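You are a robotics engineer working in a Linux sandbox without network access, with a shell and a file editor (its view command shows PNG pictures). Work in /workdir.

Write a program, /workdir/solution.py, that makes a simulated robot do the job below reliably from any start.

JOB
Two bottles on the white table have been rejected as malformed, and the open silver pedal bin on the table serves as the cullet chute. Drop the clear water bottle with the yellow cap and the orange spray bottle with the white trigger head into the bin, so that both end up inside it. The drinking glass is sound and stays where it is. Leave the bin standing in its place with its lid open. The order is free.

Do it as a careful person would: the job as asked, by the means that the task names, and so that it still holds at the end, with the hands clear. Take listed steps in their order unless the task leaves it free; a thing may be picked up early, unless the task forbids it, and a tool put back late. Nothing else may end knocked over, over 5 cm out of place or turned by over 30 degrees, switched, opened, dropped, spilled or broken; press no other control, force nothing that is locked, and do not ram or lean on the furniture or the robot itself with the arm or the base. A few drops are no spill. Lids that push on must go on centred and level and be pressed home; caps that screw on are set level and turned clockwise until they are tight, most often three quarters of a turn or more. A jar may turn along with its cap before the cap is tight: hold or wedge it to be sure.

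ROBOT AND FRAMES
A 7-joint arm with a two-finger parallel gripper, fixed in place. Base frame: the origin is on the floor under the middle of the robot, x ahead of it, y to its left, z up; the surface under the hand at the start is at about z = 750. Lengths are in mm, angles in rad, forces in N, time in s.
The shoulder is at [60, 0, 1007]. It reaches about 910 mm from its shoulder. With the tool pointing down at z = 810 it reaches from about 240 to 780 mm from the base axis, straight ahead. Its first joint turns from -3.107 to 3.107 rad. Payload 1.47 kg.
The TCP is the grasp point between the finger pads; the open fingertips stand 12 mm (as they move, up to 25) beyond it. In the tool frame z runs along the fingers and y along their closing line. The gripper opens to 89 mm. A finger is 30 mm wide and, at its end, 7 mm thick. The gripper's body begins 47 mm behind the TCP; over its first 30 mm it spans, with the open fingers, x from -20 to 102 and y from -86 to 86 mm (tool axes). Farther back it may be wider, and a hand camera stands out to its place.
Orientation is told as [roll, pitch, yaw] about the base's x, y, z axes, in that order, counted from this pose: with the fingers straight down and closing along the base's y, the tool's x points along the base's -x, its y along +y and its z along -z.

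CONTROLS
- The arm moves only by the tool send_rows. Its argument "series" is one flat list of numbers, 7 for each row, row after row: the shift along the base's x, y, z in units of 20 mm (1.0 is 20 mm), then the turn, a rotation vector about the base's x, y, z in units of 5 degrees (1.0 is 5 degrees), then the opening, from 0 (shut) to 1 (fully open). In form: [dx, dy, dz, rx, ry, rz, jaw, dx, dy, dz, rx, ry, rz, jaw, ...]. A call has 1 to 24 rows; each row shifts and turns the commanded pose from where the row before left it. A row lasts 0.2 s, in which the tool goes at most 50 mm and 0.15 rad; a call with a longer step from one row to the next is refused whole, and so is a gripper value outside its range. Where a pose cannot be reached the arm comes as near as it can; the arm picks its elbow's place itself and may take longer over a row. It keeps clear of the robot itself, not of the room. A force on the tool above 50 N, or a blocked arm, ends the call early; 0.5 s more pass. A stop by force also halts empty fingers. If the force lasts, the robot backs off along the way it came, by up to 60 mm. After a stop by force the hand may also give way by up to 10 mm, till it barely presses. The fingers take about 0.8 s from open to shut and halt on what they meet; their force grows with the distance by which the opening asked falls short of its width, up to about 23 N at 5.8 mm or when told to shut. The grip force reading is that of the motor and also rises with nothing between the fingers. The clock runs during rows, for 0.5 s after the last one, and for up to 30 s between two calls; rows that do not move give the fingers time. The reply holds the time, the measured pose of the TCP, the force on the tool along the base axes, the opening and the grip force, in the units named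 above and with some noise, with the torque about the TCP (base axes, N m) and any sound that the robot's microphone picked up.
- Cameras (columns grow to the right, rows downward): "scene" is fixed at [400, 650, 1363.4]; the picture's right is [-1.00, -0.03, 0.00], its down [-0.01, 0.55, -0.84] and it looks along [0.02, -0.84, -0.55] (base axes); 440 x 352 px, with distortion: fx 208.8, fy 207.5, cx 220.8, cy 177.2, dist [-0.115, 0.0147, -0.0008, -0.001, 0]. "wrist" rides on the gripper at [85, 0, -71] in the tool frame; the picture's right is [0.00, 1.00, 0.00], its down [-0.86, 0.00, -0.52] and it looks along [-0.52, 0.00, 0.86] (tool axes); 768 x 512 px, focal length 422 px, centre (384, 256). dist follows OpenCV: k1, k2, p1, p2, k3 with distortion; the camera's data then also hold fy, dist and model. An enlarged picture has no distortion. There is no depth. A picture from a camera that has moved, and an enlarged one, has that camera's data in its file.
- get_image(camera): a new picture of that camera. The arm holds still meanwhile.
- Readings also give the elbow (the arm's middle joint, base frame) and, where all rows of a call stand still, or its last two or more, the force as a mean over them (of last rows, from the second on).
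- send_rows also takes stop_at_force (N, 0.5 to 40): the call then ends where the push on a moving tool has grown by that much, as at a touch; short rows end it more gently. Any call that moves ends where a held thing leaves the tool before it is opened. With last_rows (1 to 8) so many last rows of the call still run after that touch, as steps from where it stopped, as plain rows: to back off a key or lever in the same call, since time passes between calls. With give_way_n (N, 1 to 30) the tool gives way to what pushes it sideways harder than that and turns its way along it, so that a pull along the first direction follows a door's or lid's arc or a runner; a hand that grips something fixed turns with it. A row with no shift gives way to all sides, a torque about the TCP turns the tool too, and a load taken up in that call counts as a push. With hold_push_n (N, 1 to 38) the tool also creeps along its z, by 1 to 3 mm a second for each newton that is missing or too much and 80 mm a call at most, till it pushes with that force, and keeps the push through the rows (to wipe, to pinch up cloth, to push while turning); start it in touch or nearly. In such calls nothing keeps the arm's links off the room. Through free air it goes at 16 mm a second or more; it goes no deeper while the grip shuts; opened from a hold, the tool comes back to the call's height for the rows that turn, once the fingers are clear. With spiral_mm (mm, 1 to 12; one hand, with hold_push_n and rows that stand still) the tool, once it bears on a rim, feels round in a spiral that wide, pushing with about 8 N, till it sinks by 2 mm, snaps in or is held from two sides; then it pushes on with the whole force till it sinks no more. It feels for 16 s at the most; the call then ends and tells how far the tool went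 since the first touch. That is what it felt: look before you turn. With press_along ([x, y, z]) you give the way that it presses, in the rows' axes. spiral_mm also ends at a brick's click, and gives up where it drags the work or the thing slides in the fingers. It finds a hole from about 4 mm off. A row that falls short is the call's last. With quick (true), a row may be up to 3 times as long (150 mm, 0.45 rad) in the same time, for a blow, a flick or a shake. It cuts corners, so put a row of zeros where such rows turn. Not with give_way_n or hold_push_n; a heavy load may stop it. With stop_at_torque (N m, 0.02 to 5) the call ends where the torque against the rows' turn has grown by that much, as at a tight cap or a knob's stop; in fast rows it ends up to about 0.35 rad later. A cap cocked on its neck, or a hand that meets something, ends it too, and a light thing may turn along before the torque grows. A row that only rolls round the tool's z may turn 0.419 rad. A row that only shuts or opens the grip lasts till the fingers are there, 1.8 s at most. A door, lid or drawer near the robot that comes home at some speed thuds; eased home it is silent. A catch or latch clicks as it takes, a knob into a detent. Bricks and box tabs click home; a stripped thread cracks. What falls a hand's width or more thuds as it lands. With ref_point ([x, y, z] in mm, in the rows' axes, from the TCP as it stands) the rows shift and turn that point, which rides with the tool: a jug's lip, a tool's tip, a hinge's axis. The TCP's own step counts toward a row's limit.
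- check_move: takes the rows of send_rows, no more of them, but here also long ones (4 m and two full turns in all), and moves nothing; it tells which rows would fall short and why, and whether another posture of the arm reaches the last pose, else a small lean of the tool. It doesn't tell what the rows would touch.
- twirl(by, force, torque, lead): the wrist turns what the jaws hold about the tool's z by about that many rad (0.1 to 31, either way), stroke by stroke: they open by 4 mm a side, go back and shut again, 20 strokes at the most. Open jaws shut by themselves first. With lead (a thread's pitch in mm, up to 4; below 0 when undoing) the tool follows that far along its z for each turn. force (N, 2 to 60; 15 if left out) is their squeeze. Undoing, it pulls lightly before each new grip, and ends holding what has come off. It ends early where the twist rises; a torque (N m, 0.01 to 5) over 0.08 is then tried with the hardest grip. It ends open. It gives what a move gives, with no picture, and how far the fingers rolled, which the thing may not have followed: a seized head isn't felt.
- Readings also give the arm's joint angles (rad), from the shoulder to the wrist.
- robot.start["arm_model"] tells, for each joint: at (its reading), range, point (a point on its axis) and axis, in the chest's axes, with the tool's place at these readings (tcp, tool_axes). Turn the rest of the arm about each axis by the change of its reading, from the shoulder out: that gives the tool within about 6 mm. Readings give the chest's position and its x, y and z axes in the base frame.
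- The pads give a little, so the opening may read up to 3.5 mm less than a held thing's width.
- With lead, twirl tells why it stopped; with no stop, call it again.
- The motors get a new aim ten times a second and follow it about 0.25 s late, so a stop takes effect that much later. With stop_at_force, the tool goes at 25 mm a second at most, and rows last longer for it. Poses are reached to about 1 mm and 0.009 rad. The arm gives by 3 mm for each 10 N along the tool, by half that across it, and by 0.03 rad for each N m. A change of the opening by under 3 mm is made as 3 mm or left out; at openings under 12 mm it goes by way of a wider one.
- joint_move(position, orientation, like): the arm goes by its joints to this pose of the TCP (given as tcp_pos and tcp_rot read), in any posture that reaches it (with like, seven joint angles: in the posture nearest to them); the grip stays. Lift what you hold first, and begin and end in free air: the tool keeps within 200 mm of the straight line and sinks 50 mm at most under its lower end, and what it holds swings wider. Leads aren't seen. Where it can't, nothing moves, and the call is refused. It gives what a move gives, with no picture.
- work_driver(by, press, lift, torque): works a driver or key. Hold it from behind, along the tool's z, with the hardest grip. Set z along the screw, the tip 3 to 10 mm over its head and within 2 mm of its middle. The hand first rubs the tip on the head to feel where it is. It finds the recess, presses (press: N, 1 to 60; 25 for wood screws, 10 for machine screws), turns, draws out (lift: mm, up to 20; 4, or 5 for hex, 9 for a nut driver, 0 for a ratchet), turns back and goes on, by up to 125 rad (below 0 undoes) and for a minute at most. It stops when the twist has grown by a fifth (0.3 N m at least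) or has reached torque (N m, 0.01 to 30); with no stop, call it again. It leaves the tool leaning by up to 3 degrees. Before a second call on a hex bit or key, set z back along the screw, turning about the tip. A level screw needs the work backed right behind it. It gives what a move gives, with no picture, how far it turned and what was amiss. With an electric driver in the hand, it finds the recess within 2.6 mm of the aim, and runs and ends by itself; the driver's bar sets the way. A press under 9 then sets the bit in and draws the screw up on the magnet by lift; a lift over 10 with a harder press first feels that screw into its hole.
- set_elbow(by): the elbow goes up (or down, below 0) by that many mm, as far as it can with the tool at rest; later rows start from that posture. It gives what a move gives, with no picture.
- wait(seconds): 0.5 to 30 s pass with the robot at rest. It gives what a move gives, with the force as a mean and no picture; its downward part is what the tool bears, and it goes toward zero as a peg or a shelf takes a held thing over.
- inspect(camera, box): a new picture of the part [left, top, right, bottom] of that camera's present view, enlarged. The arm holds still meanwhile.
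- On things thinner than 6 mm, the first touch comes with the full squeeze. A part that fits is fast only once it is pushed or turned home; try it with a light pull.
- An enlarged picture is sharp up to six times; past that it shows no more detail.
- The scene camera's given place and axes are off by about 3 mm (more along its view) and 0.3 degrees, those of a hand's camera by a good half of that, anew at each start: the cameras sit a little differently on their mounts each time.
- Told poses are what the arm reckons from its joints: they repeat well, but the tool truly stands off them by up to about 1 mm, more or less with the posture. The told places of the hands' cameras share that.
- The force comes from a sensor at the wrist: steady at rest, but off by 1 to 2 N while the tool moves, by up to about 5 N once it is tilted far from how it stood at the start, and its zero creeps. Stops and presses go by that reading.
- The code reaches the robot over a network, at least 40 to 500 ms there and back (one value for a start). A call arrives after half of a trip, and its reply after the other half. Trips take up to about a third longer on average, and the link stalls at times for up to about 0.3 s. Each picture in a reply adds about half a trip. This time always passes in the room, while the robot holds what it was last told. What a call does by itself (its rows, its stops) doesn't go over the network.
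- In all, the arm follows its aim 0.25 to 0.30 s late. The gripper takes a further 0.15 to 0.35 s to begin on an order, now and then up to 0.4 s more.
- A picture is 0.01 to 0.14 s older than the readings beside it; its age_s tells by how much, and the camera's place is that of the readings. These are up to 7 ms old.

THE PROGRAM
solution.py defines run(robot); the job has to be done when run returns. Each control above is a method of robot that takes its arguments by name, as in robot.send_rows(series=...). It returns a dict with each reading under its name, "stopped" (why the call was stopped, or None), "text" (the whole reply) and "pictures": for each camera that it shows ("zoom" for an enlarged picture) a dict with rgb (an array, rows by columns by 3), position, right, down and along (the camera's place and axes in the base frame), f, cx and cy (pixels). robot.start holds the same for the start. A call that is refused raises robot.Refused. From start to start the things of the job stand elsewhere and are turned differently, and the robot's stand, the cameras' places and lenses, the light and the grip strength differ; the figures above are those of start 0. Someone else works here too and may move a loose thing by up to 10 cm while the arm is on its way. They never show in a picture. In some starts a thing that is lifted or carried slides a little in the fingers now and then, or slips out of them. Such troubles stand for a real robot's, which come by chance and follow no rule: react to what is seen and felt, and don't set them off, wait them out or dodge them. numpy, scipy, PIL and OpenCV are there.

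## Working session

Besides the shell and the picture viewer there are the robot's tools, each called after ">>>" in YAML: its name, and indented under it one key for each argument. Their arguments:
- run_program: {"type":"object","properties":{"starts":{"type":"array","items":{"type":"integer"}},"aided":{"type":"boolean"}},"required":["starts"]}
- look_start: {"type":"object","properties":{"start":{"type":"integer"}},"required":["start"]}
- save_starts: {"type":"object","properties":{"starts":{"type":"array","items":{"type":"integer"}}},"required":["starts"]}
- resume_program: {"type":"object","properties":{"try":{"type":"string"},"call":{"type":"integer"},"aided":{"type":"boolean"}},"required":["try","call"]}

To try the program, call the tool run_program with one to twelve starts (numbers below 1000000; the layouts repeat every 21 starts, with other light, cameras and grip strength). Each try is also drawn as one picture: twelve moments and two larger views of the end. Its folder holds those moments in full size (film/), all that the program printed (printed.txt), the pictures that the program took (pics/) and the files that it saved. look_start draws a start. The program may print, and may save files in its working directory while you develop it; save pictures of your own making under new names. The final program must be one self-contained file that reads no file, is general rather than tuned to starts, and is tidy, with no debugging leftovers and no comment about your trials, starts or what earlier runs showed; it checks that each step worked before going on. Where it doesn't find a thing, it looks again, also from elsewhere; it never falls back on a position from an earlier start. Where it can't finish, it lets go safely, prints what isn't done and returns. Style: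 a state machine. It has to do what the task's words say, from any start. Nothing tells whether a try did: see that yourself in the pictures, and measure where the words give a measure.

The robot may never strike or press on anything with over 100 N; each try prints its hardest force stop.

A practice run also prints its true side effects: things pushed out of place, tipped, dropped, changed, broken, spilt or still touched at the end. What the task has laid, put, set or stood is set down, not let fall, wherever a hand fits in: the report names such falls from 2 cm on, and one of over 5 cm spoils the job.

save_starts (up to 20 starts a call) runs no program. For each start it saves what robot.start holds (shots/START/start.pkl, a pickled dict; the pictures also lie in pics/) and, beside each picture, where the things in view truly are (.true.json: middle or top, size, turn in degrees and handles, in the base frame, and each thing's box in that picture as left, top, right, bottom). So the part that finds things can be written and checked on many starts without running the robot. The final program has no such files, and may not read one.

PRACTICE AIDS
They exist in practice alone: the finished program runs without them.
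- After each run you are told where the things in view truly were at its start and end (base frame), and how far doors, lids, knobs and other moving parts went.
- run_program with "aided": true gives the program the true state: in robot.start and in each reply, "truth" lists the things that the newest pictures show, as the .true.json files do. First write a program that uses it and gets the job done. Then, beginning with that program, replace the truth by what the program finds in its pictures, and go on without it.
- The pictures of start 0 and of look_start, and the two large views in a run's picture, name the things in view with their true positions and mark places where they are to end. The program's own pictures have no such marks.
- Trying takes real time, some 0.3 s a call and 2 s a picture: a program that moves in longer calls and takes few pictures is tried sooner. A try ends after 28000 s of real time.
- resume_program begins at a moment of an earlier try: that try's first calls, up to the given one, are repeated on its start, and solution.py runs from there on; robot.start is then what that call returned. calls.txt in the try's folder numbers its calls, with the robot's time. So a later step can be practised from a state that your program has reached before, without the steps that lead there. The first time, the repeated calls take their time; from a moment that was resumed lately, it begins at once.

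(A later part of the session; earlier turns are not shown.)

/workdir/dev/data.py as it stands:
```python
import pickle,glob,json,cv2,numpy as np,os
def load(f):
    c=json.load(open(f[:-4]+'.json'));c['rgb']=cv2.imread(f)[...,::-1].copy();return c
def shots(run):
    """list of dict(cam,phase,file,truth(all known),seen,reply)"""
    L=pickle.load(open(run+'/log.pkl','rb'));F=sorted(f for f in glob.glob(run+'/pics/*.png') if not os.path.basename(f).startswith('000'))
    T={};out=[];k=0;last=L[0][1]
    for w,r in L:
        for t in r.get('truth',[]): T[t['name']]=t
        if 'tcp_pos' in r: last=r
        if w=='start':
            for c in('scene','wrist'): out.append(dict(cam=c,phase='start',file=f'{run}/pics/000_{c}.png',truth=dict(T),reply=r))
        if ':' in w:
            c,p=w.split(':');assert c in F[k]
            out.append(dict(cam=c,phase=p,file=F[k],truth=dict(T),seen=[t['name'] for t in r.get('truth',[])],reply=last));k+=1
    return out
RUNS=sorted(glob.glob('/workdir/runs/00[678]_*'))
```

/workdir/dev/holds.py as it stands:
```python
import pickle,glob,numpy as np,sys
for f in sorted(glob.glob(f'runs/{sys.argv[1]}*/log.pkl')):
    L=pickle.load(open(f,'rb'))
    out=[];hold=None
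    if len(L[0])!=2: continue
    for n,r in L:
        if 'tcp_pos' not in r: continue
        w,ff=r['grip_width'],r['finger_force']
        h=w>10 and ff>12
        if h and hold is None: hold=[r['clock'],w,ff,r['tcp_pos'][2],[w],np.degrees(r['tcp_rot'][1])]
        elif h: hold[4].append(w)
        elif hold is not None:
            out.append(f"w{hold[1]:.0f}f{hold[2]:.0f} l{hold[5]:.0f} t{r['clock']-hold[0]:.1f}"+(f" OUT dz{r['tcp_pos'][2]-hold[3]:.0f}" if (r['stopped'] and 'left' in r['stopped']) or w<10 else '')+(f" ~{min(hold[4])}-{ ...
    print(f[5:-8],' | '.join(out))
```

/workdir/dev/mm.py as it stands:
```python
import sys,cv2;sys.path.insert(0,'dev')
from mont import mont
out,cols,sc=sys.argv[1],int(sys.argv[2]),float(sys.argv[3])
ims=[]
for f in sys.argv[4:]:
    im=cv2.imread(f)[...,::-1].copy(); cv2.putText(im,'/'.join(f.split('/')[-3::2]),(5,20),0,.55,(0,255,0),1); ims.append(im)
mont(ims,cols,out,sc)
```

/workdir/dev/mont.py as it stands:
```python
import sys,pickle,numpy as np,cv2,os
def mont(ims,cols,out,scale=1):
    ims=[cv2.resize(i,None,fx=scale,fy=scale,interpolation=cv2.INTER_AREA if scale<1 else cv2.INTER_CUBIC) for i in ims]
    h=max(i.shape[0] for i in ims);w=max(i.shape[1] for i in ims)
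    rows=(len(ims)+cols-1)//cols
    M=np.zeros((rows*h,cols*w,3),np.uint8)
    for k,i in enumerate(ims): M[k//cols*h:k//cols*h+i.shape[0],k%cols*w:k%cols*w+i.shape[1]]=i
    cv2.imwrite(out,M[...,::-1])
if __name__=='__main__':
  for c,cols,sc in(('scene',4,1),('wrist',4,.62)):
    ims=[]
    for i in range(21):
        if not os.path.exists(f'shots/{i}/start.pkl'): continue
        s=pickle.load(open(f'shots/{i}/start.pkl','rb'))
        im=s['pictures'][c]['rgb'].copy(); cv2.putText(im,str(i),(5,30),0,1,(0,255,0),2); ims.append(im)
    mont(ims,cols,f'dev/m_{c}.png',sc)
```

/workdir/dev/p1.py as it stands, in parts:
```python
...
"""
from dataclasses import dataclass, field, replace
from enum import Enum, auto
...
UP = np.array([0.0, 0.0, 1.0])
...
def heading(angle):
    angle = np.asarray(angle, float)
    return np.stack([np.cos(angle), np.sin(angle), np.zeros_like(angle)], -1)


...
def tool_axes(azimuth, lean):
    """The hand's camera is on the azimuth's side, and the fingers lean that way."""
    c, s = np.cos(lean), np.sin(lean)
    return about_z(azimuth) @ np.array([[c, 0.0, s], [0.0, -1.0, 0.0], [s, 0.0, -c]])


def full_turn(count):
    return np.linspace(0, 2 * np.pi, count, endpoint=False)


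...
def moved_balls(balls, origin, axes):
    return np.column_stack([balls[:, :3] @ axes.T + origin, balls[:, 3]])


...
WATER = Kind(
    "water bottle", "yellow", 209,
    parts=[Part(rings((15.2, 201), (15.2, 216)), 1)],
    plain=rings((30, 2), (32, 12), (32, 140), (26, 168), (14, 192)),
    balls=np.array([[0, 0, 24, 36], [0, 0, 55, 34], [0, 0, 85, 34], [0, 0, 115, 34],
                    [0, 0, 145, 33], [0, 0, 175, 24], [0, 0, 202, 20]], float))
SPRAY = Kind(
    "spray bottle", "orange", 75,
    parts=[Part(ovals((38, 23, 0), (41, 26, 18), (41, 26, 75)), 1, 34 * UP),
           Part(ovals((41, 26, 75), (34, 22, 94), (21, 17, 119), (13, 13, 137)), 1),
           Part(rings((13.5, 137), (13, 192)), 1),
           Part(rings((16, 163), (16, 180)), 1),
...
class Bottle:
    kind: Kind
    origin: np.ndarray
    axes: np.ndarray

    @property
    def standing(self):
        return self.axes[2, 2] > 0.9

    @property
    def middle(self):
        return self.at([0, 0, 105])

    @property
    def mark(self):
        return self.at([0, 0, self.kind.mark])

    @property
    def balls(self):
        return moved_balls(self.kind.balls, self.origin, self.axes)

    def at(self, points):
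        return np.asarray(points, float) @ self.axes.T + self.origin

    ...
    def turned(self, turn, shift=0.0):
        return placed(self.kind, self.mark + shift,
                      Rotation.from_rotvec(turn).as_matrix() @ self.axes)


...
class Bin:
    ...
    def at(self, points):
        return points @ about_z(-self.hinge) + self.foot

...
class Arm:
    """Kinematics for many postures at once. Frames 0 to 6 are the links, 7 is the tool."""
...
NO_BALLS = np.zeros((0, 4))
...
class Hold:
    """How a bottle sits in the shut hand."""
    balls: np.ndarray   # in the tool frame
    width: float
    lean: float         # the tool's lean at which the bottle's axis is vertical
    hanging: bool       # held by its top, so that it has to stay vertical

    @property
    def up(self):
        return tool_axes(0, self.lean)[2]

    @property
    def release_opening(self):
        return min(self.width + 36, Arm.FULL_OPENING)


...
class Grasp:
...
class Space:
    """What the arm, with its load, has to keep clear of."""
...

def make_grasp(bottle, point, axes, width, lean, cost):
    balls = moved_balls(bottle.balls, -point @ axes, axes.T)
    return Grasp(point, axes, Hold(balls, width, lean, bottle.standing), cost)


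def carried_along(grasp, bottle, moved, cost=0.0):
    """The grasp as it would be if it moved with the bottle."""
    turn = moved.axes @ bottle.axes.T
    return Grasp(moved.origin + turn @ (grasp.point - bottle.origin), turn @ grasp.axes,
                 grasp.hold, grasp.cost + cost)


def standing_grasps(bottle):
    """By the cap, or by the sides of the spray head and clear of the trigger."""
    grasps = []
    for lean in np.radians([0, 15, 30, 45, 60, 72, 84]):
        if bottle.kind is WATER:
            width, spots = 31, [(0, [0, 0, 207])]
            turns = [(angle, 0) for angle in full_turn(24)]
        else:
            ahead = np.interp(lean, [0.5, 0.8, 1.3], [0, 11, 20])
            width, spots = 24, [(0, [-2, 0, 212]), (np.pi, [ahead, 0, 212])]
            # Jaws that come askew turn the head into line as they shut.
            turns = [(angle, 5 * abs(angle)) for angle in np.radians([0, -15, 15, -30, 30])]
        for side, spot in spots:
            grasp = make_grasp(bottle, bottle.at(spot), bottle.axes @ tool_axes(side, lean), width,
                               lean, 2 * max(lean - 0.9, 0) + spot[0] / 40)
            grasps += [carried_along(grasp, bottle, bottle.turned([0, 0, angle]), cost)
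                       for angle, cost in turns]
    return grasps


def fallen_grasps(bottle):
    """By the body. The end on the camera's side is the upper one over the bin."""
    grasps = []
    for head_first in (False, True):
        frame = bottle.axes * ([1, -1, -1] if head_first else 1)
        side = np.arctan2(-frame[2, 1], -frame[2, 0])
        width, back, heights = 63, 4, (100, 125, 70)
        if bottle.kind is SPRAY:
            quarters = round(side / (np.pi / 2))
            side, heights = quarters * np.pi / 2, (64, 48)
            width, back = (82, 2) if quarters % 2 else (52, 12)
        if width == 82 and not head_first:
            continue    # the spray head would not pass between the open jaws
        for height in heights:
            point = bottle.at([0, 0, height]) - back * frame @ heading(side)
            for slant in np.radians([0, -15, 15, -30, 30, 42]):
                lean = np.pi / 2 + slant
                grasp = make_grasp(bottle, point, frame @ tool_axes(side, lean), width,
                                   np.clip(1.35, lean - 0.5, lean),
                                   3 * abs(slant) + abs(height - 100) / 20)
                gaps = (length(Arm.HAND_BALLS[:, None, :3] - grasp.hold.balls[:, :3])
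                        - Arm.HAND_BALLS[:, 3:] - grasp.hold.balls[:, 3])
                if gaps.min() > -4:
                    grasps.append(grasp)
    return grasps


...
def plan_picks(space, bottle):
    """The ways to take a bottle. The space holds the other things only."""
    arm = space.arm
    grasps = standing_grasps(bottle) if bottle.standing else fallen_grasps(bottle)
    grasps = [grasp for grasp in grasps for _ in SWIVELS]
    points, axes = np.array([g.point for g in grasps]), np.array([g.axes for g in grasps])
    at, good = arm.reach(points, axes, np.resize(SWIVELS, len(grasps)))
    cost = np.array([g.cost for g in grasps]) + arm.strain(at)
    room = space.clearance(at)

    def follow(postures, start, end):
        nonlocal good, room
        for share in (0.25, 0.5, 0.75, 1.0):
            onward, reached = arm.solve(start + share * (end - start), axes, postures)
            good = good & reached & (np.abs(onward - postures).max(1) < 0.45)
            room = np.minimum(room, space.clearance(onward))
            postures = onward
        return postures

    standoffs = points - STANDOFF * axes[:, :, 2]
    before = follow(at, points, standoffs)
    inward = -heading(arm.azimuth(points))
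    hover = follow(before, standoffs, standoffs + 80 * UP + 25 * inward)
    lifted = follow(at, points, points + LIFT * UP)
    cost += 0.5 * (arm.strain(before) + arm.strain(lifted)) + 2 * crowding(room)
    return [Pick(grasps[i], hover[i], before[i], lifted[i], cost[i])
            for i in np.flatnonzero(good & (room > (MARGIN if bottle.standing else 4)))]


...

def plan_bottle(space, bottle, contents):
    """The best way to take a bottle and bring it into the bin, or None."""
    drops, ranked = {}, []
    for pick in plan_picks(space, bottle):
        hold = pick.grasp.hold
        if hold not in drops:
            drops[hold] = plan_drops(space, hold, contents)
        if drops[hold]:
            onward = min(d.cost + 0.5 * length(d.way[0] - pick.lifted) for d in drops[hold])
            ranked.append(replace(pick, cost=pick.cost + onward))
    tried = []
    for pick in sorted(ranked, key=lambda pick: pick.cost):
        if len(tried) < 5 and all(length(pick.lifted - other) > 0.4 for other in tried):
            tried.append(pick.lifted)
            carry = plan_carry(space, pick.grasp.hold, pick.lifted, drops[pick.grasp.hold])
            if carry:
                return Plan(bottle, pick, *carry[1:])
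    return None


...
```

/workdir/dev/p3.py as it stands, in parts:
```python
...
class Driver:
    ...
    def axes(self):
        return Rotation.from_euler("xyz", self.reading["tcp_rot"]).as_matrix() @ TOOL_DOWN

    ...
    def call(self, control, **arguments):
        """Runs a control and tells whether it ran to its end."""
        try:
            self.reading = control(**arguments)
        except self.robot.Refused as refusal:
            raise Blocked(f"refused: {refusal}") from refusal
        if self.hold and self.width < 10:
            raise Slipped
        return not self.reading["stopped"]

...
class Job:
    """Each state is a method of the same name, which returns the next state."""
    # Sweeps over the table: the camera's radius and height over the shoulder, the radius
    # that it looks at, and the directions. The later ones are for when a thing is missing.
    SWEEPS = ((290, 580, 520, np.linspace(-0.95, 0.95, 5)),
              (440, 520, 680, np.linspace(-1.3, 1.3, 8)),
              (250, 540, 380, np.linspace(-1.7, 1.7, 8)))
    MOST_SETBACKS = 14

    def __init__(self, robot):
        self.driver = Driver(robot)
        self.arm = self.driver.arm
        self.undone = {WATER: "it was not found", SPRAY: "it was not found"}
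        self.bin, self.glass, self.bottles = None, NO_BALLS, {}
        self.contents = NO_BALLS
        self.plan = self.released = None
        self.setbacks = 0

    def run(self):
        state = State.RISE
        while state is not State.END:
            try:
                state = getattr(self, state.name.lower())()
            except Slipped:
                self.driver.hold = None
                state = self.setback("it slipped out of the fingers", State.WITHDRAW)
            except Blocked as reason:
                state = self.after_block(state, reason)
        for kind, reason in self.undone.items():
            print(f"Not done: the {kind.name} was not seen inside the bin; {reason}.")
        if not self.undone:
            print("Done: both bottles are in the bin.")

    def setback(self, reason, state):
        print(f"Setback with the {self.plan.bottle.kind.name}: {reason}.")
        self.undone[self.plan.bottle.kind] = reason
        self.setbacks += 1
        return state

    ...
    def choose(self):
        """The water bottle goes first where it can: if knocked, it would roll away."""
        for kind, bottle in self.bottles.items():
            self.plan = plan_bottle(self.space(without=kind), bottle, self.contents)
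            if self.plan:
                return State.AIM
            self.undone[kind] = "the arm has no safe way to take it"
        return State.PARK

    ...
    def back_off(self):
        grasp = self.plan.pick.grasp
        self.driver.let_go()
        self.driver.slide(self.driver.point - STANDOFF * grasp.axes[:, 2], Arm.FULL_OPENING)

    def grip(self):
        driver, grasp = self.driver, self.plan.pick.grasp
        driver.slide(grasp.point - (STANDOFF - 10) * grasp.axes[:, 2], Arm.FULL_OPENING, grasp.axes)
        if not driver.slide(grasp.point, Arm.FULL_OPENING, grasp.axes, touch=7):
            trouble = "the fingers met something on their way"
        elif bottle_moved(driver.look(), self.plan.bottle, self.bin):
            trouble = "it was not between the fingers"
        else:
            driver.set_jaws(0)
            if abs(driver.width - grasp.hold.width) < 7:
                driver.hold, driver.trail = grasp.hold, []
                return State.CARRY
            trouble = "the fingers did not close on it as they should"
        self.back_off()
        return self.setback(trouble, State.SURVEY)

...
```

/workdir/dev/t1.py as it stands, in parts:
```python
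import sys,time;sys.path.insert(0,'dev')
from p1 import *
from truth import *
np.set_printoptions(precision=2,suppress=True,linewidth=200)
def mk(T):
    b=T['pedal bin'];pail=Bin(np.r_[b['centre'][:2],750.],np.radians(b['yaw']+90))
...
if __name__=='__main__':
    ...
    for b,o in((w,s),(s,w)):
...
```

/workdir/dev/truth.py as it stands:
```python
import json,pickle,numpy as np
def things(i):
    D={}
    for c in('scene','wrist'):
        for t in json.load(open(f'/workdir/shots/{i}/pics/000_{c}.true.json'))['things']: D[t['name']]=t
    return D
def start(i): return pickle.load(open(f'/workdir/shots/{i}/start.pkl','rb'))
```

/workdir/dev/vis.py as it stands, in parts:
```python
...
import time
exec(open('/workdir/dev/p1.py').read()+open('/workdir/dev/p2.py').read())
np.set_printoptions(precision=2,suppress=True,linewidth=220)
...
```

```bash
cd /workdir; cp -r dev dev_bak1; python3 - <<'E'
import re
p=open('dev/p1.py').read()
p=p.replace('''    """How a bottle sits in the shut hand."""
    balls''','''    """How a bottle sits in the shut hand."""
    part: str
    balls''')
p=p.replace('''    hanging: bool       # held by its top, so that it has to stay vertical

    @property
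    def up(self):''','''
    @property
    def hanging(self):
        """Held near its top, the bottle has to stay vertical."""
        return self.part != "body"

    @property
    def up(self):''')
p=p.replace('''def make_grasp(bottle, point, axes, width, lean, cost):
    balls = moved_balls(bottle.balls, -point @ axes, axes.T)
    return Grasp(point, axes, Hold(balls, width, lean, bottle.standing), cost)''','''def make_grasp(bottle, part, point, axes, width, lean, cost):
    balls = moved_balls(bottle.balls, -point @ axes, axes.T)
    return Grasp(point, axes, Hold(part, balls, width, lean), cost)''')
old=p[p.index('def standing_grasps'):p.index('def fallen_grasps')]
new='''def top_grasps(bottle):
    """By the cap, or by the sides of the spray head and clear of the trigger."""
    grasps = []
    for lean in np.radians([0, 15, 30, 45, 60, 72, 84]):
        if bottle.kind is WATER:
            part, width, spots = "cap", 31, [(0, [0, 0, 207])]
            turns = [(angle, 0) for angle in full_turn(24)]
        else:
            ahead = np.interp(lean, [0.5, 0.8, 1.3], [0, 11, 20])
            part, width, spots = "head", 24, [(0, [-2, 0, 212]), (np.pi, [ahead, 0, 212])]
            # Jaws that come askew turn the head into line as they shut.
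            turns = [(angle, 5 * abs(angle)) for angle in np.radians([0, -15, 15, -30, 30])]
        for side, spot in spots:
            grasp = make_grasp(bottle, part, bottle.at(spot), bottle.axes @ tool_axes(side, lean),
                               width, lean, 2 * max(lean - 0.9, 0) + spot[0] / 40)
            grasps += [carried_along(grasp, bottle, bottle.turned([0, 0, angle]), cost)
                       for angle, cost in turns]
    return grasps


def neck_grasps(bottle):
    """Round the spray bottle's neck from behind, under the collar and short of the trigger."""
    return [make_grasp(bottle, "neck", bottle.at(148 * UP - 9 * heading(side)),
                       bottle.axes @ tool_axes(side, lean), 28, lean, 9 - 4 * lean - abs(side))
            for side in np.radians([0, -22, 22, -44, 44]) for lean in np.radians([66, 78, 90])]


'''
p=p.replace(old,new)
p=p.replace('def fallen_grasps(bottle):\n    """By the body.','def body_grasps(bottle):\n    """For a fallen bottle.')
p=p.replace('''make_grasp(bottle, point, frame @ tool_axes(side, lean), width,''','''make_grasp(bottle, "body", point, frame @ tool_axes(side, lean), width,''')
p=p.replace('''    grasps = standing_grasps(bottle) if bottle.standing else fallen_grasps(bottle)
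''','''    grasps = top_grasps(bottle) if bottle.standing else body_grasps(bottle)
    if bottle.standing and bottle.kind is SPRAY:
        grasps += neck_grasps(bottle)
''')
p=p.replace('''def plan_bottle(space, bottle, contents):
    """The best way to take a bottle and bring it into the bin, or None."""''','''def plan_bottle(space, bottle, contents, slips):
    """The best way to bring a bottle into the bin, or None. Slips count against a part."""''')
p=p.replace("ranked.append(replace(pick, cost=pick.cost + onward))","ranked.append(replace(pick, cost=pick.cost + onward + 20 * slips[hold.part]))")
p=p.replace("from dataclasses import","from collections import Counter\nfrom dataclasses import")
open('dev/p1.py','w').write(p)
p=open('dev/p3.py').read()
p=p.replace('''        if self.hold and self.width < 10:
            raise Slipped
        return not self.reading["stopped"]''','''        stop = self.reading["stopped"] or ""
        if self.hold and (self.width < 10 or "left the tool" in stop):
            raise Slipped
        return not stop''')
p=p.replace("self.plan = self.released = None\n        self.setbacks = 0","self.plan = None\n        self.setbacks, self.slips = 0, Counter()")
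p=p.replace("""                self.driver.hold = None
                state = self.setback(""","""                self.slips[self.driver.hold.part] += 1
                self.driver.hold = None
                state = self.setback(""")
p=p.replace("bottle, self.contents)","bottle, self.contents, self.slips)")
p=p.replace("MOST_SETBACKS = 14","MOST_SETBACKS = 30")
open('dev/p3.py','w').write(p)
E
cat > dev/t3.py <<'E'
import sys,time;sys.path.insert(0,'dev')
from t1 import *
for i in map(int,sys.argv[1:]):
    arm=Arm(start(i));pail,w,s=mk(things(i))
    o=''
    for sl in(Counter(),Counter(head=1)):
        t=time.time();sp=Space(arm,pail);p=plan_bottle(sp,s,NO_BALLS,sl)
        h=p.pick.grasp.hold;a=p.pick.grasp.axes[:,1]@s.axes
        o+=f' | {h.part} lean {np.degrees(h.lean):.0f} side {np.degrees(np.arctan2(a[0],-a[1])):.0f} cost {p.pick.cost:.1f} depth {30*len(p.drop.way)-30} t {time.time()-t:.0f}'
    print(i,o,flush=True)
E
(python3 dev/t3.py 0 2 3 4 5 6 7 8 9 10 > /tmp/a & python3 dev/t3.py 11 12 13 14 15 16 17 18 19 20 > /tmp/b; wait); cat /tmp/a /tmp/b
```

```text
0  | head lean 30 side 0 cost 1.6 depth 330 t 6 | neck lean 66 side -22 cost 8.3 depth 120 t 7
2  | head lean 30 side 0 cost 3.3 depth 90 t 4 | neck lean 66 side -44 cost 8.3 depth 120 t 2
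3  | head lean 45 side 180 cost 3.0 depth 180 t 5 | head lean 45 side 180 cost 23.0 depth 180 t 5
4  | head lean 45 side -0 cost 1.6 depth 240 t 3 | neck lean 66 side 22 cost 7.9 depth 120 t 3
5  | head lean 30 side 0 cost 1.6 depth 330 t 4 | neck lean 66 side -44 cost 10.4 depth 120 t 4
6  | head lean 45 side 15 cost 3.9 depth 240 t 3 | neck lean 66 side 44 cost 8.1 depth 120 t 3
7  | head lean 30 side -0 cost 1.9 depth 330 t 3 | head lean 30 side -0 cost 21.9 depth 330 t 3
8  | head lean 45 side 150 cost 5.9 depth 240 t 3 | neck lean 66 side 44 cost 8.5 depth 120 t 4
9  | head lean 45 side 15 cost 4.3 depth 210 t 6 | neck lean 66 side 22 cost 8.9 depth 120 t 6
10  | head lean 45 side 0 cost 2.2 depth 240 t 6 | neck lean 66 side 22 cost 8.7 depth 120 t 7
11  | head lean 45 side 0 cost 3.7 depth 180 t 5 | neck lean 66 side -44 cost 9.5 depth 120 t 6
12  | head lean 30 side 0 cost 1.9 depth 330 t 6 | neck lean 66 side -22 cost 8.6 depth 120 t 8
13  | head lean 30 side 165 cost 3.3 depth 240 t 3 | neck lean 66 side 44 cost 8.2 depth 120 t 4
14  | head lean 30 side 180 cost 1.6 depth 240 t 3 | head lean 30 side 180 cost 21.6 depth 240 t 2
15  | head lean 45 side 0 cost 4.3 depth 150 t 4 | neck lean 66 side 0 cost 9.8 depth 90 t 4
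16  | head lean 30 side 180 cost 2.9 depth 240 t 8 | neck lean 66 side -44 cost 9.0 depth 120 t 6
17  | head lean 30 side 0 cost 1.2 depth 330 t 4 | neck lean 66 side 22 cost 7.7 depth 120 t 4
18  | head lean 45 side -0 cost 3.1 depth 180 t 4 | neck lean 66 side -22 cost 8.3 depth 120 t 4
19  | head lean 60 side 180 cost 4.0 depth 180 t 6 | head lean 60 side 180 cost 24.0 depth 180 t 5
20  | head lean 30 side -0 cost 2.3 depth 330 t 6 | neck lean 66 side 22 cost 8.9 depth 120 t 3
```

```bash
cd /workdir; cat > dev/mk.sh <<'E'
cd /workdir/dev; cat p1.py p2.py p3.py tr.py > ../solution.py; [ -n "$1" ] && cat $1 >> ../solution.py; python3 -m py_compile ../solution.py
E
echo "def HOOK(job): job.slips['head']=1" > dev/h_neck.py; bash dev/mk.sh h_neck.py
```

```text
(no output)
```

>>> run_program:
  starts: [17,29,0,4]

```text
start 17: the program ran to its end; ended at 151 s after 92 calls; force stops 0; side effects: none; picture: runs/011_start17/film.png
truly, at the start (base frame, mm): water bottle middle [500.0, 184.0, 856.0], turned 84.0 degrees; pedal bin middle [524.0, -31.0, 922.0], turned 169.0 degrees; small spray bottle middle [671.0, 421.0, 862.0], turned -170.0 degrees; pedal bin lid middle [496.0, -176.0, 1224.0], turned to 94.0 degrees (shut 0.0, open 94.0); lid middle [500.0, 184.0, 960.0], turned 84.0 degrees
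truly, at the end (base frame, mm): water bottle middle [506.0, -44.0, 806.0], turned -149.0 degrees; pedal bin middle [526.0, -32.0, 922.0], turned 169.0 degrees; small spray bottle middle [523.0, -21.0, 849.0], turned 113.0 degrees; pedal bin lid middle [499.0, -177.0, 1224.0], turned to 94.0 degrees (shut 0.0, open 94.0)
truly, parts that move: pedal bin lid turns from 0 (shut) to 94 (open) degrees: 94 at the start, 94 to 94 on the way, 94 at the end; pedal turns from 0 (shut) to 6 (open) degrees: -0 at the start, -0 to -0 on the way, -0 at the end; small spray bottle trigger turns from 0 (shut) to 20 (open) degrees: -0 at the start, -0 to -0 on the way, -0 at the end; left notepad cover turns from 0 (shut) to 182 (open) degrees: -0 at the start, -0 to -0 on the way, -0 at the end; right notepad cover turns from 0 (shut) to 182 (open) degrees: -0 at the start, -0 to -0 on the way, -0 at the end
Setback with the spray bottle: the fingers did not close on it as they should.
Done: both bottles are in the bin.

start 29: the program ran to its end; ended at 1333 s after 774 calls; force stops 0; side effects: none; picture: runs/011_start29/film.png
truly, at the start (base frame, mm): water bottle middle [469.0, 324.0, 856.0], turned 41.0 degrees; pedal bin middle [476.0, -152.0, 922.0], turned -89.0 degrees; small spray bottle middle [536.0, 609.0, 862.0], turned 130.0 degrees; lid middle [469.0, 324.0, 960.0], turned 41.0 degrees
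truly, at the end (base frame, mm): pedal bin middle [476.0, -152.0, 922.0], turned -89.0 degrees; small spray bottle middle [538.0, 617.0, 862.0], turned 134.0 degrees
truly, parts that move: pedal bin lid turns from 0 (shut) to 94 (open) degrees: 94 at the start, 94 to 94 on the way, 94 at the end; pedal turns from 0 (shut) to 6 (open) degrees: -0 at the start, -0 to -0 on the way, -0 at the end; small spray bottle trigger turns from 0 (shut) to 20 (open) degrees: -0 at the start, -0 to -0 on the way, -0 at the end
ose on it as they should.
Setback with the spray bottle: the fingers did not close on it as they should.
Setback with the spray bottle: the fingers did not close on it as they should.
Setback with the spray bottle: the fingers did not close on it as they should.
Setback with the spray bottle: the fingers did not close on it as they should.
Setback with the spray bottle: the fingers did not close on it as they should.
Setback with the spray bottle: the fingers did not close on it as they should.
Setback with the spray bottle: the fingers did not close on it as they should.
Setback with the spray bottle: the fingers did not close on it as they should.
Setback with the spray bottle: the fingers did not close on it as they should.
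Setback with the spray bottle: the fingers did not close on it as they should.
Setback with the spray bottle: the fingers did not close on it as they should.
Setback with the spray bottle: the fingers did not close on it as they should.
Setback with the spray bottle: the fingers did not close on it as they should.
Setback with the spray bottle: the fingers did not close on it as they should.
Setback with the spray bottle: the fingers did not close on it as they should.
Setback with the spray bottle: the fingers did not close on it as they should.
Setback with the spray bottle: the fingers did not close on it as they should.
Setback with the spray bottle: the fingers did not close on it as they should.
Setback with the spray bottle: the fingers did not close on it as they should.
Setback with the spray bottle: the fingers did not close on it as they should.
Setback with the spray bottle: the fingers did not close on it as they should.
Setback with the spray bottle: the fingers did not close on it as they should.
Setback with the spray bottle: the fingers did not close on it as they should.
Setback with the spray bottle: the fingers did not close on it as they should.
Setback with the spray bottle: the fingers did not close on it as they should.
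Setback with the spray bottle: the fingers did not close on it as they should.
Setback with the spray bottle: the fingers did not close on it as they should.
Setback with the spray bottle: the fingers did not close on it as they should.
Setback with the spray bottle: the fingers did not close on it as they should.
Setback with the spray bottle: the fingers did not close on it as they should.
Not done: the spray bottle was not seen inside the bin; the fingers did not close on it as they should.

start 0: the program ran to its end; ended at 124 s after 72 calls; force stops 0; side effects: none; picture: runs/011_start0/film.png
truly, at the start (base frame, mm): water bottle middle [336.0, 370.0, 856.0], turned -82.0 degrees; pedal bin middle [457.0, -173.0, 922.0], turned -176.0 degrees; small spray bottle middle [469.0, 371.0, 862.0], turned 149.0 degrees; lid middle [336.0, 370.0, 960.0], turned -82.0 degrees
truly, at the end (base frame, mm): water bottle middle [443.0, -113.0, 880.0], turned -154.0 degrees; pedal bin middle [458.0, -173.0, 922.0], turned -176.0 degrees; small spray bottle middle [529.0, -188.0, 889.0], turned 162.0 degrees; pedal bin lid middle [468.0, -321.0, 1224.0], turned to 94.0 degrees (shut 0.0, open 94.0)
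truly, parts that move: pedal bin lid turns from 0 (shut) to 94 (open) degrees: 94 at the start, 94 to 94 on the way, 94 at the end; small spray bottle trigger turns from 0 (shut) to 20 (open) degrees: -0 at the start, -0 to -0 on the way, -0 at the end; pedal turns from 0 (shut) to 6 (open) degrees: -0 at the start, -0 to -0 on the way, -0 at the end; left notepad cover turns from 0 (shut) to 182 (open) degrees: -0 at the start, -0 to -0 on the way, -0 at the end
Done: both bottles are in the bin.

start 4: the program ran to its end; ended at 137 s after 67 calls; force stops 0; side effects: none; picture: runs/011_start4/film.png
truly, at the start (base frame, mm): water bottle middle [779.0, 53.0, 856.0], turned -125.0 degrees; pedal bin middle [470.0, -414.0, 922.0], turned -128.0 degrees; small spray bottle middle [866.0, 157.0, 862.0], turned -177.0 degrees
truly, at the end (base frame, mm): water bottle middle [436.0, -451.0, 864.0], turned -140.0 degrees; pedal bin middle [471.0, -413.0, 922.0], turned -128.0 degrees; small spray bottle middle [471.0, -413.0, 823.0], turned -172.0 degrees
truly, parts that move: pedal bin lid turns from 0 (shut) to 94 (open) degrees: 94 at the start, 94 to 94 on the way, 94 at the end; small spray bottle trigger turns from 0 (shut) to 20 (open) degrees: -0 at the start, -0 to -0 on the way, -0 at the end; pedal turns from 0 (shut) to 6 (open) degrees: -0 at the start, -0 to -0 on the way, -0 at the end
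Done: both bottles are in the bin.
```

```bash
cd /workdir; python3 dev/holds.py 011 | cut -c1-900; grep -E "^(choose|grip)" runs/011_start17/notes.txt runs/011_start0/notes.txt runs/011_start4/notes.txt| cut -c1-220;  grep -E "^(choose|grip)" runs/011_start29/notes.txt | head -8| cut -c1-220; python3 - <<'E'
import sys;sys.path.insert(0,'dev')
from data import *
fs=[]
for r in (17,29,0,4):
    S=[s for s in shots(f'runs/011_start{r}') if s['phase']=='grip']
    fs+= [s['file'] for s in S[1:3]]
import os;os.system('python3 dev/mm.py dev/a.png 3 0.7 '+' '.join(fs))
E
```

```text
011_start0 w31f23 l15 t20.3 | w32f23 l66 t17.7
011_start17 w31f24 l30 t15.2 | w35f24 l66 t1.6 | w35f24 l66 t12.7 ~32.1-34.9
011_start29 w31f28 l30 t19.8 | w36f28 l66 t1.8 | w36f28 l66 t2.0 | w35f28 l66 t1.8 | w36f28 l66 t1.5 | w36f28 l66 t1.7 | w36f28 l66 t2.4 | w36f28 l66 t1.8 | w36f28 l66 t2.1 | w36f28 l66 t1.7 | w36f28 l66 t1.5 | w36f28 l66 t1.7 | w36f27 l66 t1.6 | w36f28 l66 t1.8 | w36f28 l66 t1.5 | w36f28 l66 t1.8 | w36f28 l66 t1.6 | w36f28 l66 t2.0 | w36f28 l66 t1.8 | w36f28 l66 t1.8 | w36f28 l66 t1.8 | w36f28 l66 t2.0 | w36f28 l66 t1.8 | w36f28 l66 t1.7 | w36f28 l66 t1.8 | w37f28 l66 t1.9 | w36f29 l66 t1.8 | w36f27 l66 t1.6 | w37f28 l66 t1.8 | w36f29 l66 t1.9 | w36f28 l66 t1.5 | w36f28 l66 t1.7
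011_start4 w31f28 l30 t21.0 | w34f28 l66 t17.4 ~31.9-34.0
runs/011_start17/notes.txt:choose 15 16.4 cpu 4.1 [ 241.8 -252.2 1447.8] 88.8 ('water bottle', array([498.2, 184.9, 957. ]), np.float64(30.0), 31, np.float64(2.3), 3, 7) {}
runs/011_start17/notes.txt:grip 25 40.8 cpu 0.1 [499.9 183.3 956.2] 30.8  {}
runs/011_start17/notes.txt:choose 41 66.1 cpu 4.5 [ 478.6  -62.7 1338.3] 88.8 ('spray bottle', array([655. , 427.1, 898. ]), np.float64(66.0), 28, np.float64(9.6), 4, 5) {}
runs/011_start17/notes.txt:grip 53 86.7 cpu 0.1 [601.6 463.1 928.2] 88.8  {}
runs/011_start17/notes.txt:choose 65 101.2 cpu 4.5 [ 241.3 -252.8 1447.7] 88.8 ('spray bottle', array([655. , 426.4, 898. ]), np.float64(66.0), 28, np.float64(9.6), 4, 5) {}
runs/011_start17/notes.txt:grip 75 125.1 cpu 0.1 [657.5 424.1 898.3] 34.9  {}
runs/011_start17/notes.txt:choose 91 148.2 cpu 0.0 [ 510.9  -26.6 1260.1] 88.8 ('spray bottle', array([657.1, 423.9, 898. ]), np.float64(66.0), 28, np.float64(9.6), 4, 5) {}
runs/011_start0/notes.txt:choose 15 16.6 cpu 4.7 [ 240.5 -253.3 1448. ] 88.8 ('water bottle', array([338. , 367.6, 957. ]), np.float64(15.0), 31, np.float64(2.1), 5, 7) {}
runs/011_start0/notes.txt:grip 24 39.5 cpu 0.1 [336.4 367.9 957.7] 30.9  {}
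runs/011_start0/notes.txt:choose 41 68.5 cpu 7.2 [ 376.4 -199.5 1332.7] 88.8 ('spray bottle', array([455.3, 374.4, 898. ]), np.float64(66.0), 28, np.float64(8.8), 5, 5) {}
runs/011_start0/notes.txt:grip 52 91.3 cpu 0.1 [455.8 374.9 899.7] 32.3  {}
runs/011_start0/notes.txt:choose 71 121.3 cpu 0.0 [ 411.2 -213.4 1337. ] 88.8 ('spray bottle', array([455.9, 374.4, 898. ]), np.float64(66.0), 28, np.float64(8.8), 5, 5) {}
runs/011_start4/notes.txt:choose 15 20.4 cpu 4.8 [ 240.8 -253.3 1447.8] 88.8 ('water bottle', array([777.5,  54. , 957. ]), np.float64(30.0), 31, np.float64(1.8), 4, 7) {}
runs/011_start4/notes.txt:grip 24 48.4 cpu 0.1 [780.3  53.3 957.5] 31.2  {}
runs/011_start4/notes.txt:choose 39 78.8 cpu 3.5 [ 463.2 -406.2 1199.8] 88.8 ('spray bottle', array([853.2, 149.2, 898. ]), np.float64(66.0), 28, np.float64(8.0), 4, 5) {}
runs/011_start4/notes.txt:grip 50 100.8 cpu 0.1 [854.6 152.5 897.3] 34.0  {}
runs/011_start4/notes.txt:choose 66 132.9 cpu 0.0 [ 478.  -376.2 1198.6] 88.3 ('spray bottle', array([854.9, 151.4, 898. ]), np.float64(66.0), 28, np.float64(8.0), 4, 5) {}
choose 15 18.2 cpu 4.6 [ 241.1 -252.8 1447.8] 88.8 ('water bottle', array([467.2, 324.2, 957. ]), np.float64(30.0), 31, np.float64(1.9), 4, 8) {}
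grip 24 40.5 cpu 0.1 [467.3 323.5 957.4] 30.8  {}
choose 39 70.1 cpu 3.2 [ 471.2  -90.4 1337.1] 88.8 ('spray bottle', array([519.6, 618.5, 898. ]), np.float64(66.0), 28, np.float64(8.8), 6, 5) {}
grip 51 92.8 cpu 0.1 [451.8 621.3 928.1] 88.8  {}
choose 63 106.0 cpu 2.8 [ 240.6 -252.9 1447.3] 88.8 ('spray bottle', array([519.7, 618.2, 898. ]), np.float64(66.0), 28, np.float64(8.8), 6, 5) {}
grip 75 131.9 cpu 0.1 [452.2 622.6 927.5] 88.8  {}
choose 87 146.2 cpu 3.0 [ 241.6 -253.  1448. ] 88.8 ('spray bottle', array([519.9, 619.3, 898. ]), np.float64(66.0), 28, np.float64(8.9), 6, 5) {}
grip 99 171.5 cpu 0.1 [452.  622.8 928.9] 88.8  {}
```

View /workdir/dev/a.png

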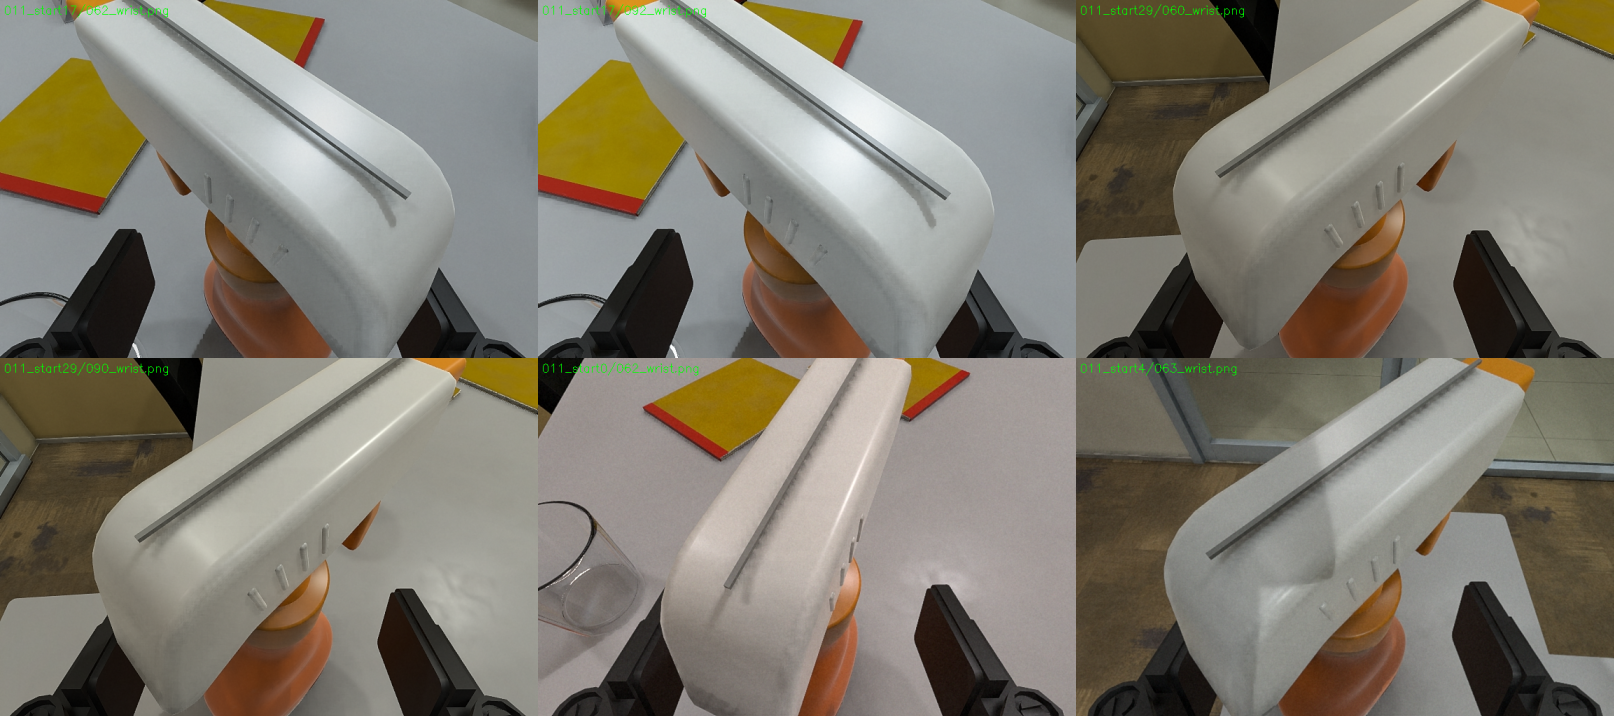

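```bash
cd /workdir; python3 - <<'E'
p=open('dev/p1.py').read()
p=p.replace("tool_axes(side, lean), 28, lean, 9 - 4 * lean","tool_axes(side, lean), 33, lean, 9 - 4 * lean")
open('dev/p1.py','w').write(p)
p=open('dev/p3.py').read()
p=p.replace("""        self.back_off()
        return self.setback(trouble""","""        self.slips[grasp.hold.part] += 0.5
        self.back_off()
        return self.setback(trouble""")
p=p.replace("MOST_SETBACKS = 30","MOST_SETBACKS = 6")
open('dev/p3.py','w').write(p)
E
bash dev/mk.sh h_neck.py
```

```text
(no output)
```

>>> run_program:
  starts: [29,17]

```text
start 29: the program ran to its end; ended at 170 s after 107 calls; force stops 0; side effects: spray on the floor; picture: runs/012_start29/film.png
truly, at the start (base frame, mm): water bottle middle [469.0, 324.0, 856.0], turned 41.0 degrees; pedal bin middle [476.0, -152.0, 922.0], turned -89.0 degrees; small spray bottle middle [536.0, 609.0, 862.0], turned 130.0 degrees; lid middle [469.0, 324.0, 960.0], turned 41.0 degrees
truly, at the end (base frame, mm): pedal bin middle [476.0, -152.0, 922.0], turned -89.0 degrees; small spray bottle middle [615.0, 723.0, 22.0], turned 113.0 degrees
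truly, parts that move: pedal bin lid turns from 0 (shut) to 94 (open) degrees: 94 at the start, 94 to 94 on the way, 94 at the end; pedal turns from 0 (shut) to 6 (open) degrees: -0 at the start, -0 to -0 on the way, -0 at the end; small spray bottle trigger turns from 0 (shut) to 20 (open) degrees: -0 at the start, -0 to -0 on the way, -0 at the end
Setback with the spray bottle: it slipped out of the fingers.
Not done: the spray bottle was not seen inside the bin; it slipped out of the fingers.

start 17: the program ran to its end; ended at 112 s after 70 calls; force stops 0; side effects: none; picture: runs/012_start17/film.png
truly, at the start (base frame, mm): water bottle middle [500.0, 184.0, 856.0], turned 84.0 degrees; pedal bin middle [524.0, -31.0, 922.0], turned 169.0 degrees; small spray bottle middle [671.0, 421.0, 862.0], turned -170.0 degrees; pedal bin lid middle [496.0, -176.0, 1224.0], turned to 94.0 degrees (shut 0.0, open 94.0); lid middle [500.0, 184.0, 960.0], turned 84.0 degrees
truly, at the end (base frame, mm): water bottle middle [520.0, -53.0, 806.0], turned 79.0 degrees; pedal bin middle [524.0, -31.0, 922.0], turned 169.0 degrees; small spray bottle middle [535.0, -26.0, 847.0], turned -178.0 degrees; pedal bin lid middle [496.0, -176.0, 1224.0], turned to 94.0 degrees (shut 0.0, open 94.0)
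truly, parts that move: pedal bin lid turns from 0 (shut) to 94 (open) degrees: 94 at the start, 94 to 94 on the way, 94 at the end; pedal turns from 0 (shut) to 6 (open) degrees: -0 at the start, -0 to -0 on the way, -0 at the end; small spray bottle trigger turns from 0 (shut) to 20 (open) degrees: -0 at the start, -0 to -0 on the way, -0 at the end; left notepad cover turns from 0 (shut) to 182 (open) degrees: -0 at the start, -0 to -0 on the way, -0 at the end; right notepad cover turns from 0 (shut) to 182 (open) degrees: -0 at the start, -0 to -0 on the way, -0 at the end
Done: both bottles are in the bin.
```

```bash
cd /workdir; python3 dev/holds.py 012 | cut -c1-900; cat > dev/show.py <<'E'
import pickle,sys
L=pickle.load(open(f'runs/{sys.argv[1]}/log.pkl','rb'))
for i in range(int(sys.argv[2]),min(int(sys.argv[3])+1,len(L))):
    n,r=L[i]
    if 'tcp_pos' in r: print(i,n,r.get('clock'),r['tcp_pos'],r['force'],r['wrist_torque'],r['grip_width'],r['finger_force'],(r['stopped'] or '')[:60],[v for k,v in r.items() if 'hear' in k or 'sound' in k])
E
python3 dev/show.py 012_start29 48 60;python3 dev/show.py 012_start17 50 66
```

```text
012_start17 w31f23 l30 t15.2 | w34f23 l66 t14.8 ~31.6-34.0
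012_start29 w31f28 l30 t20.0 | w36f28 l66 t1.7 OUT dz94
49 send_rows@grip 89.9 [519.4, 617.7, 897.9] [1.6, -3.3, 0.5] [0.08, -0.05, 0.23] 36.4 27.7  []
50 send_rows@carry 91.6 [518.4, 618.7, 991.7] [0.9, -2.2, -0.1] [0.09, 0.03, 0.27] 8.0 2.3 stopped in row 5: the held thing left the tool; the commande ['thud']
51 wait@withdraw 93.8 [518.9, 618.4, 992.1] [0.9, -2.2, 0.1] [0.11, 0.04, 0.27] 0.0 20.9  ['thud']
52 send_rows@withdraw 95.8 [518.2, 618.9, 992.0] [1.0, -2.0, 0.1] [0.1, 0.05, 0.25] 88.8 0.0  []
53 joint_move@check 97.4 [601.9, 386.4, 1200.7] [0.5, -1.9, -0.1] [0.1, 0.0, 0.17] 88.8 0.2  []
54 joint_move@check 98.9 [564.7, 128.2, 1309.4] [-0.1, -0.5, -0.2] [0.08, -0.04, 0.05] 88.8 0.1  []
55 joint_move@check 100.6 [433.9, -76.1, 1332.6] [-0.2, -0.6, -0.1] [0.07, -0.04, 0.02] 88.8 0.2  []
57 joint_move@check 102.5 [427.4, -192.8, 1336.7] [-0.1, -0.6, -0.1] [0.07, -0.03, 0.03] 88.8 0.1  []
59 joint_move@survey 105.3 [340.3, -242.9, 1392.1] [0.1, -0.5, -0.2] [0.05, -0.01, 0.01] 88.8 0.0  []
60 joint_move@survey 106.7 [241.2, -252.9, 1447.9] [-0.1, -0.4, -0.3] [0.02, -0.03, 0.01] 88.8 0.1  []
50 send_rows@grip 82.6 [656.1, 415.8, 897.8] [-0.9, -0.7, 1.0] [0.02, -0.02, -0.01] 88.8 0.0  []
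52 send_rows@grip 85.0 [656.0, 415.3, 897.6] [-0.5, -0.3, -0.1] [0.05, -0.04, -0.06] 34.0 23.4  []
53 send_rows@carry 86.9 [655.0, 414.6, 1026.7] [-0.3, -0.5, -5.4] [0.02, 0.0, 0.03] 34.0 24.3  []
54 joint_move@carry 88.3 [647.1, 389.2, 1164.2] [-0.6, -0.5, -5.5] [0.02, -0.02, 0.0] 34.0 23.7  []
55 joint_move@carry 89.5 [600.8, 344.9, 1292.9] [-0.4, 0.0, -5.0] [-0.04, 0.03, -0.03] 32.3 20.8  []
56 joint_move@carry 91.3 [583.9, 167.3, 1302.2] [-0.6, 0.0, -5.2] [-0.01, 0.0, -0.02] 31.6 24.0  []
57 joint_move@carry 92.5 [524.2, 24.0, 1282.7] [-0.5, -0.1, -5.0] [-0.02, 0.02, -0.01] 31.6 22.8  []
59 send_rows@lower 98.4 [524.9, 25.2, 1162.2] [-0.1, -0.4, -5.5] [0.03, -0.02, 0.06] 31.6 23.0  []
60 send_rows@lower 99.8 [524.4, 25.3, 1163.3] [-0.8, -0.2, 0.1] [0.01, -0.03, 0.0] 69.2 0.0  ['thud']
61 wait@withdraw 102.0 [524.4, 25.3, 1162.9] [-0.4, -0.4, 0.2] [0.01, 0.0, 0.04] 69.2 0.1  []
62 send_rows@withdraw 102.8 [524.4, 25.2, 1169.8] [-0.6, -0.4, 0.1] [0.02, -0.02, 0.04] 69.2 0.0  []
63 send_rows@withdraw 104.2 [524.4, 25.2, 1169.9] [-0.6, -0.7, -0.3] [0.05, -0.07, 0.07] 88.8 0.0  []
64 joint_move@check 105.8 [518.2, 46.3, 1184.9] [-0.3, -0.5, 0.0] [0.05, -0.04, 0.05] 88.8 0.1  []
65 joint_move@check 107.3 [476.6, 16.1, 1193.8] [-0.6, 0.1, -0.9] [-0.02, -0.08, -0.01] 88.8 0.1  []
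```

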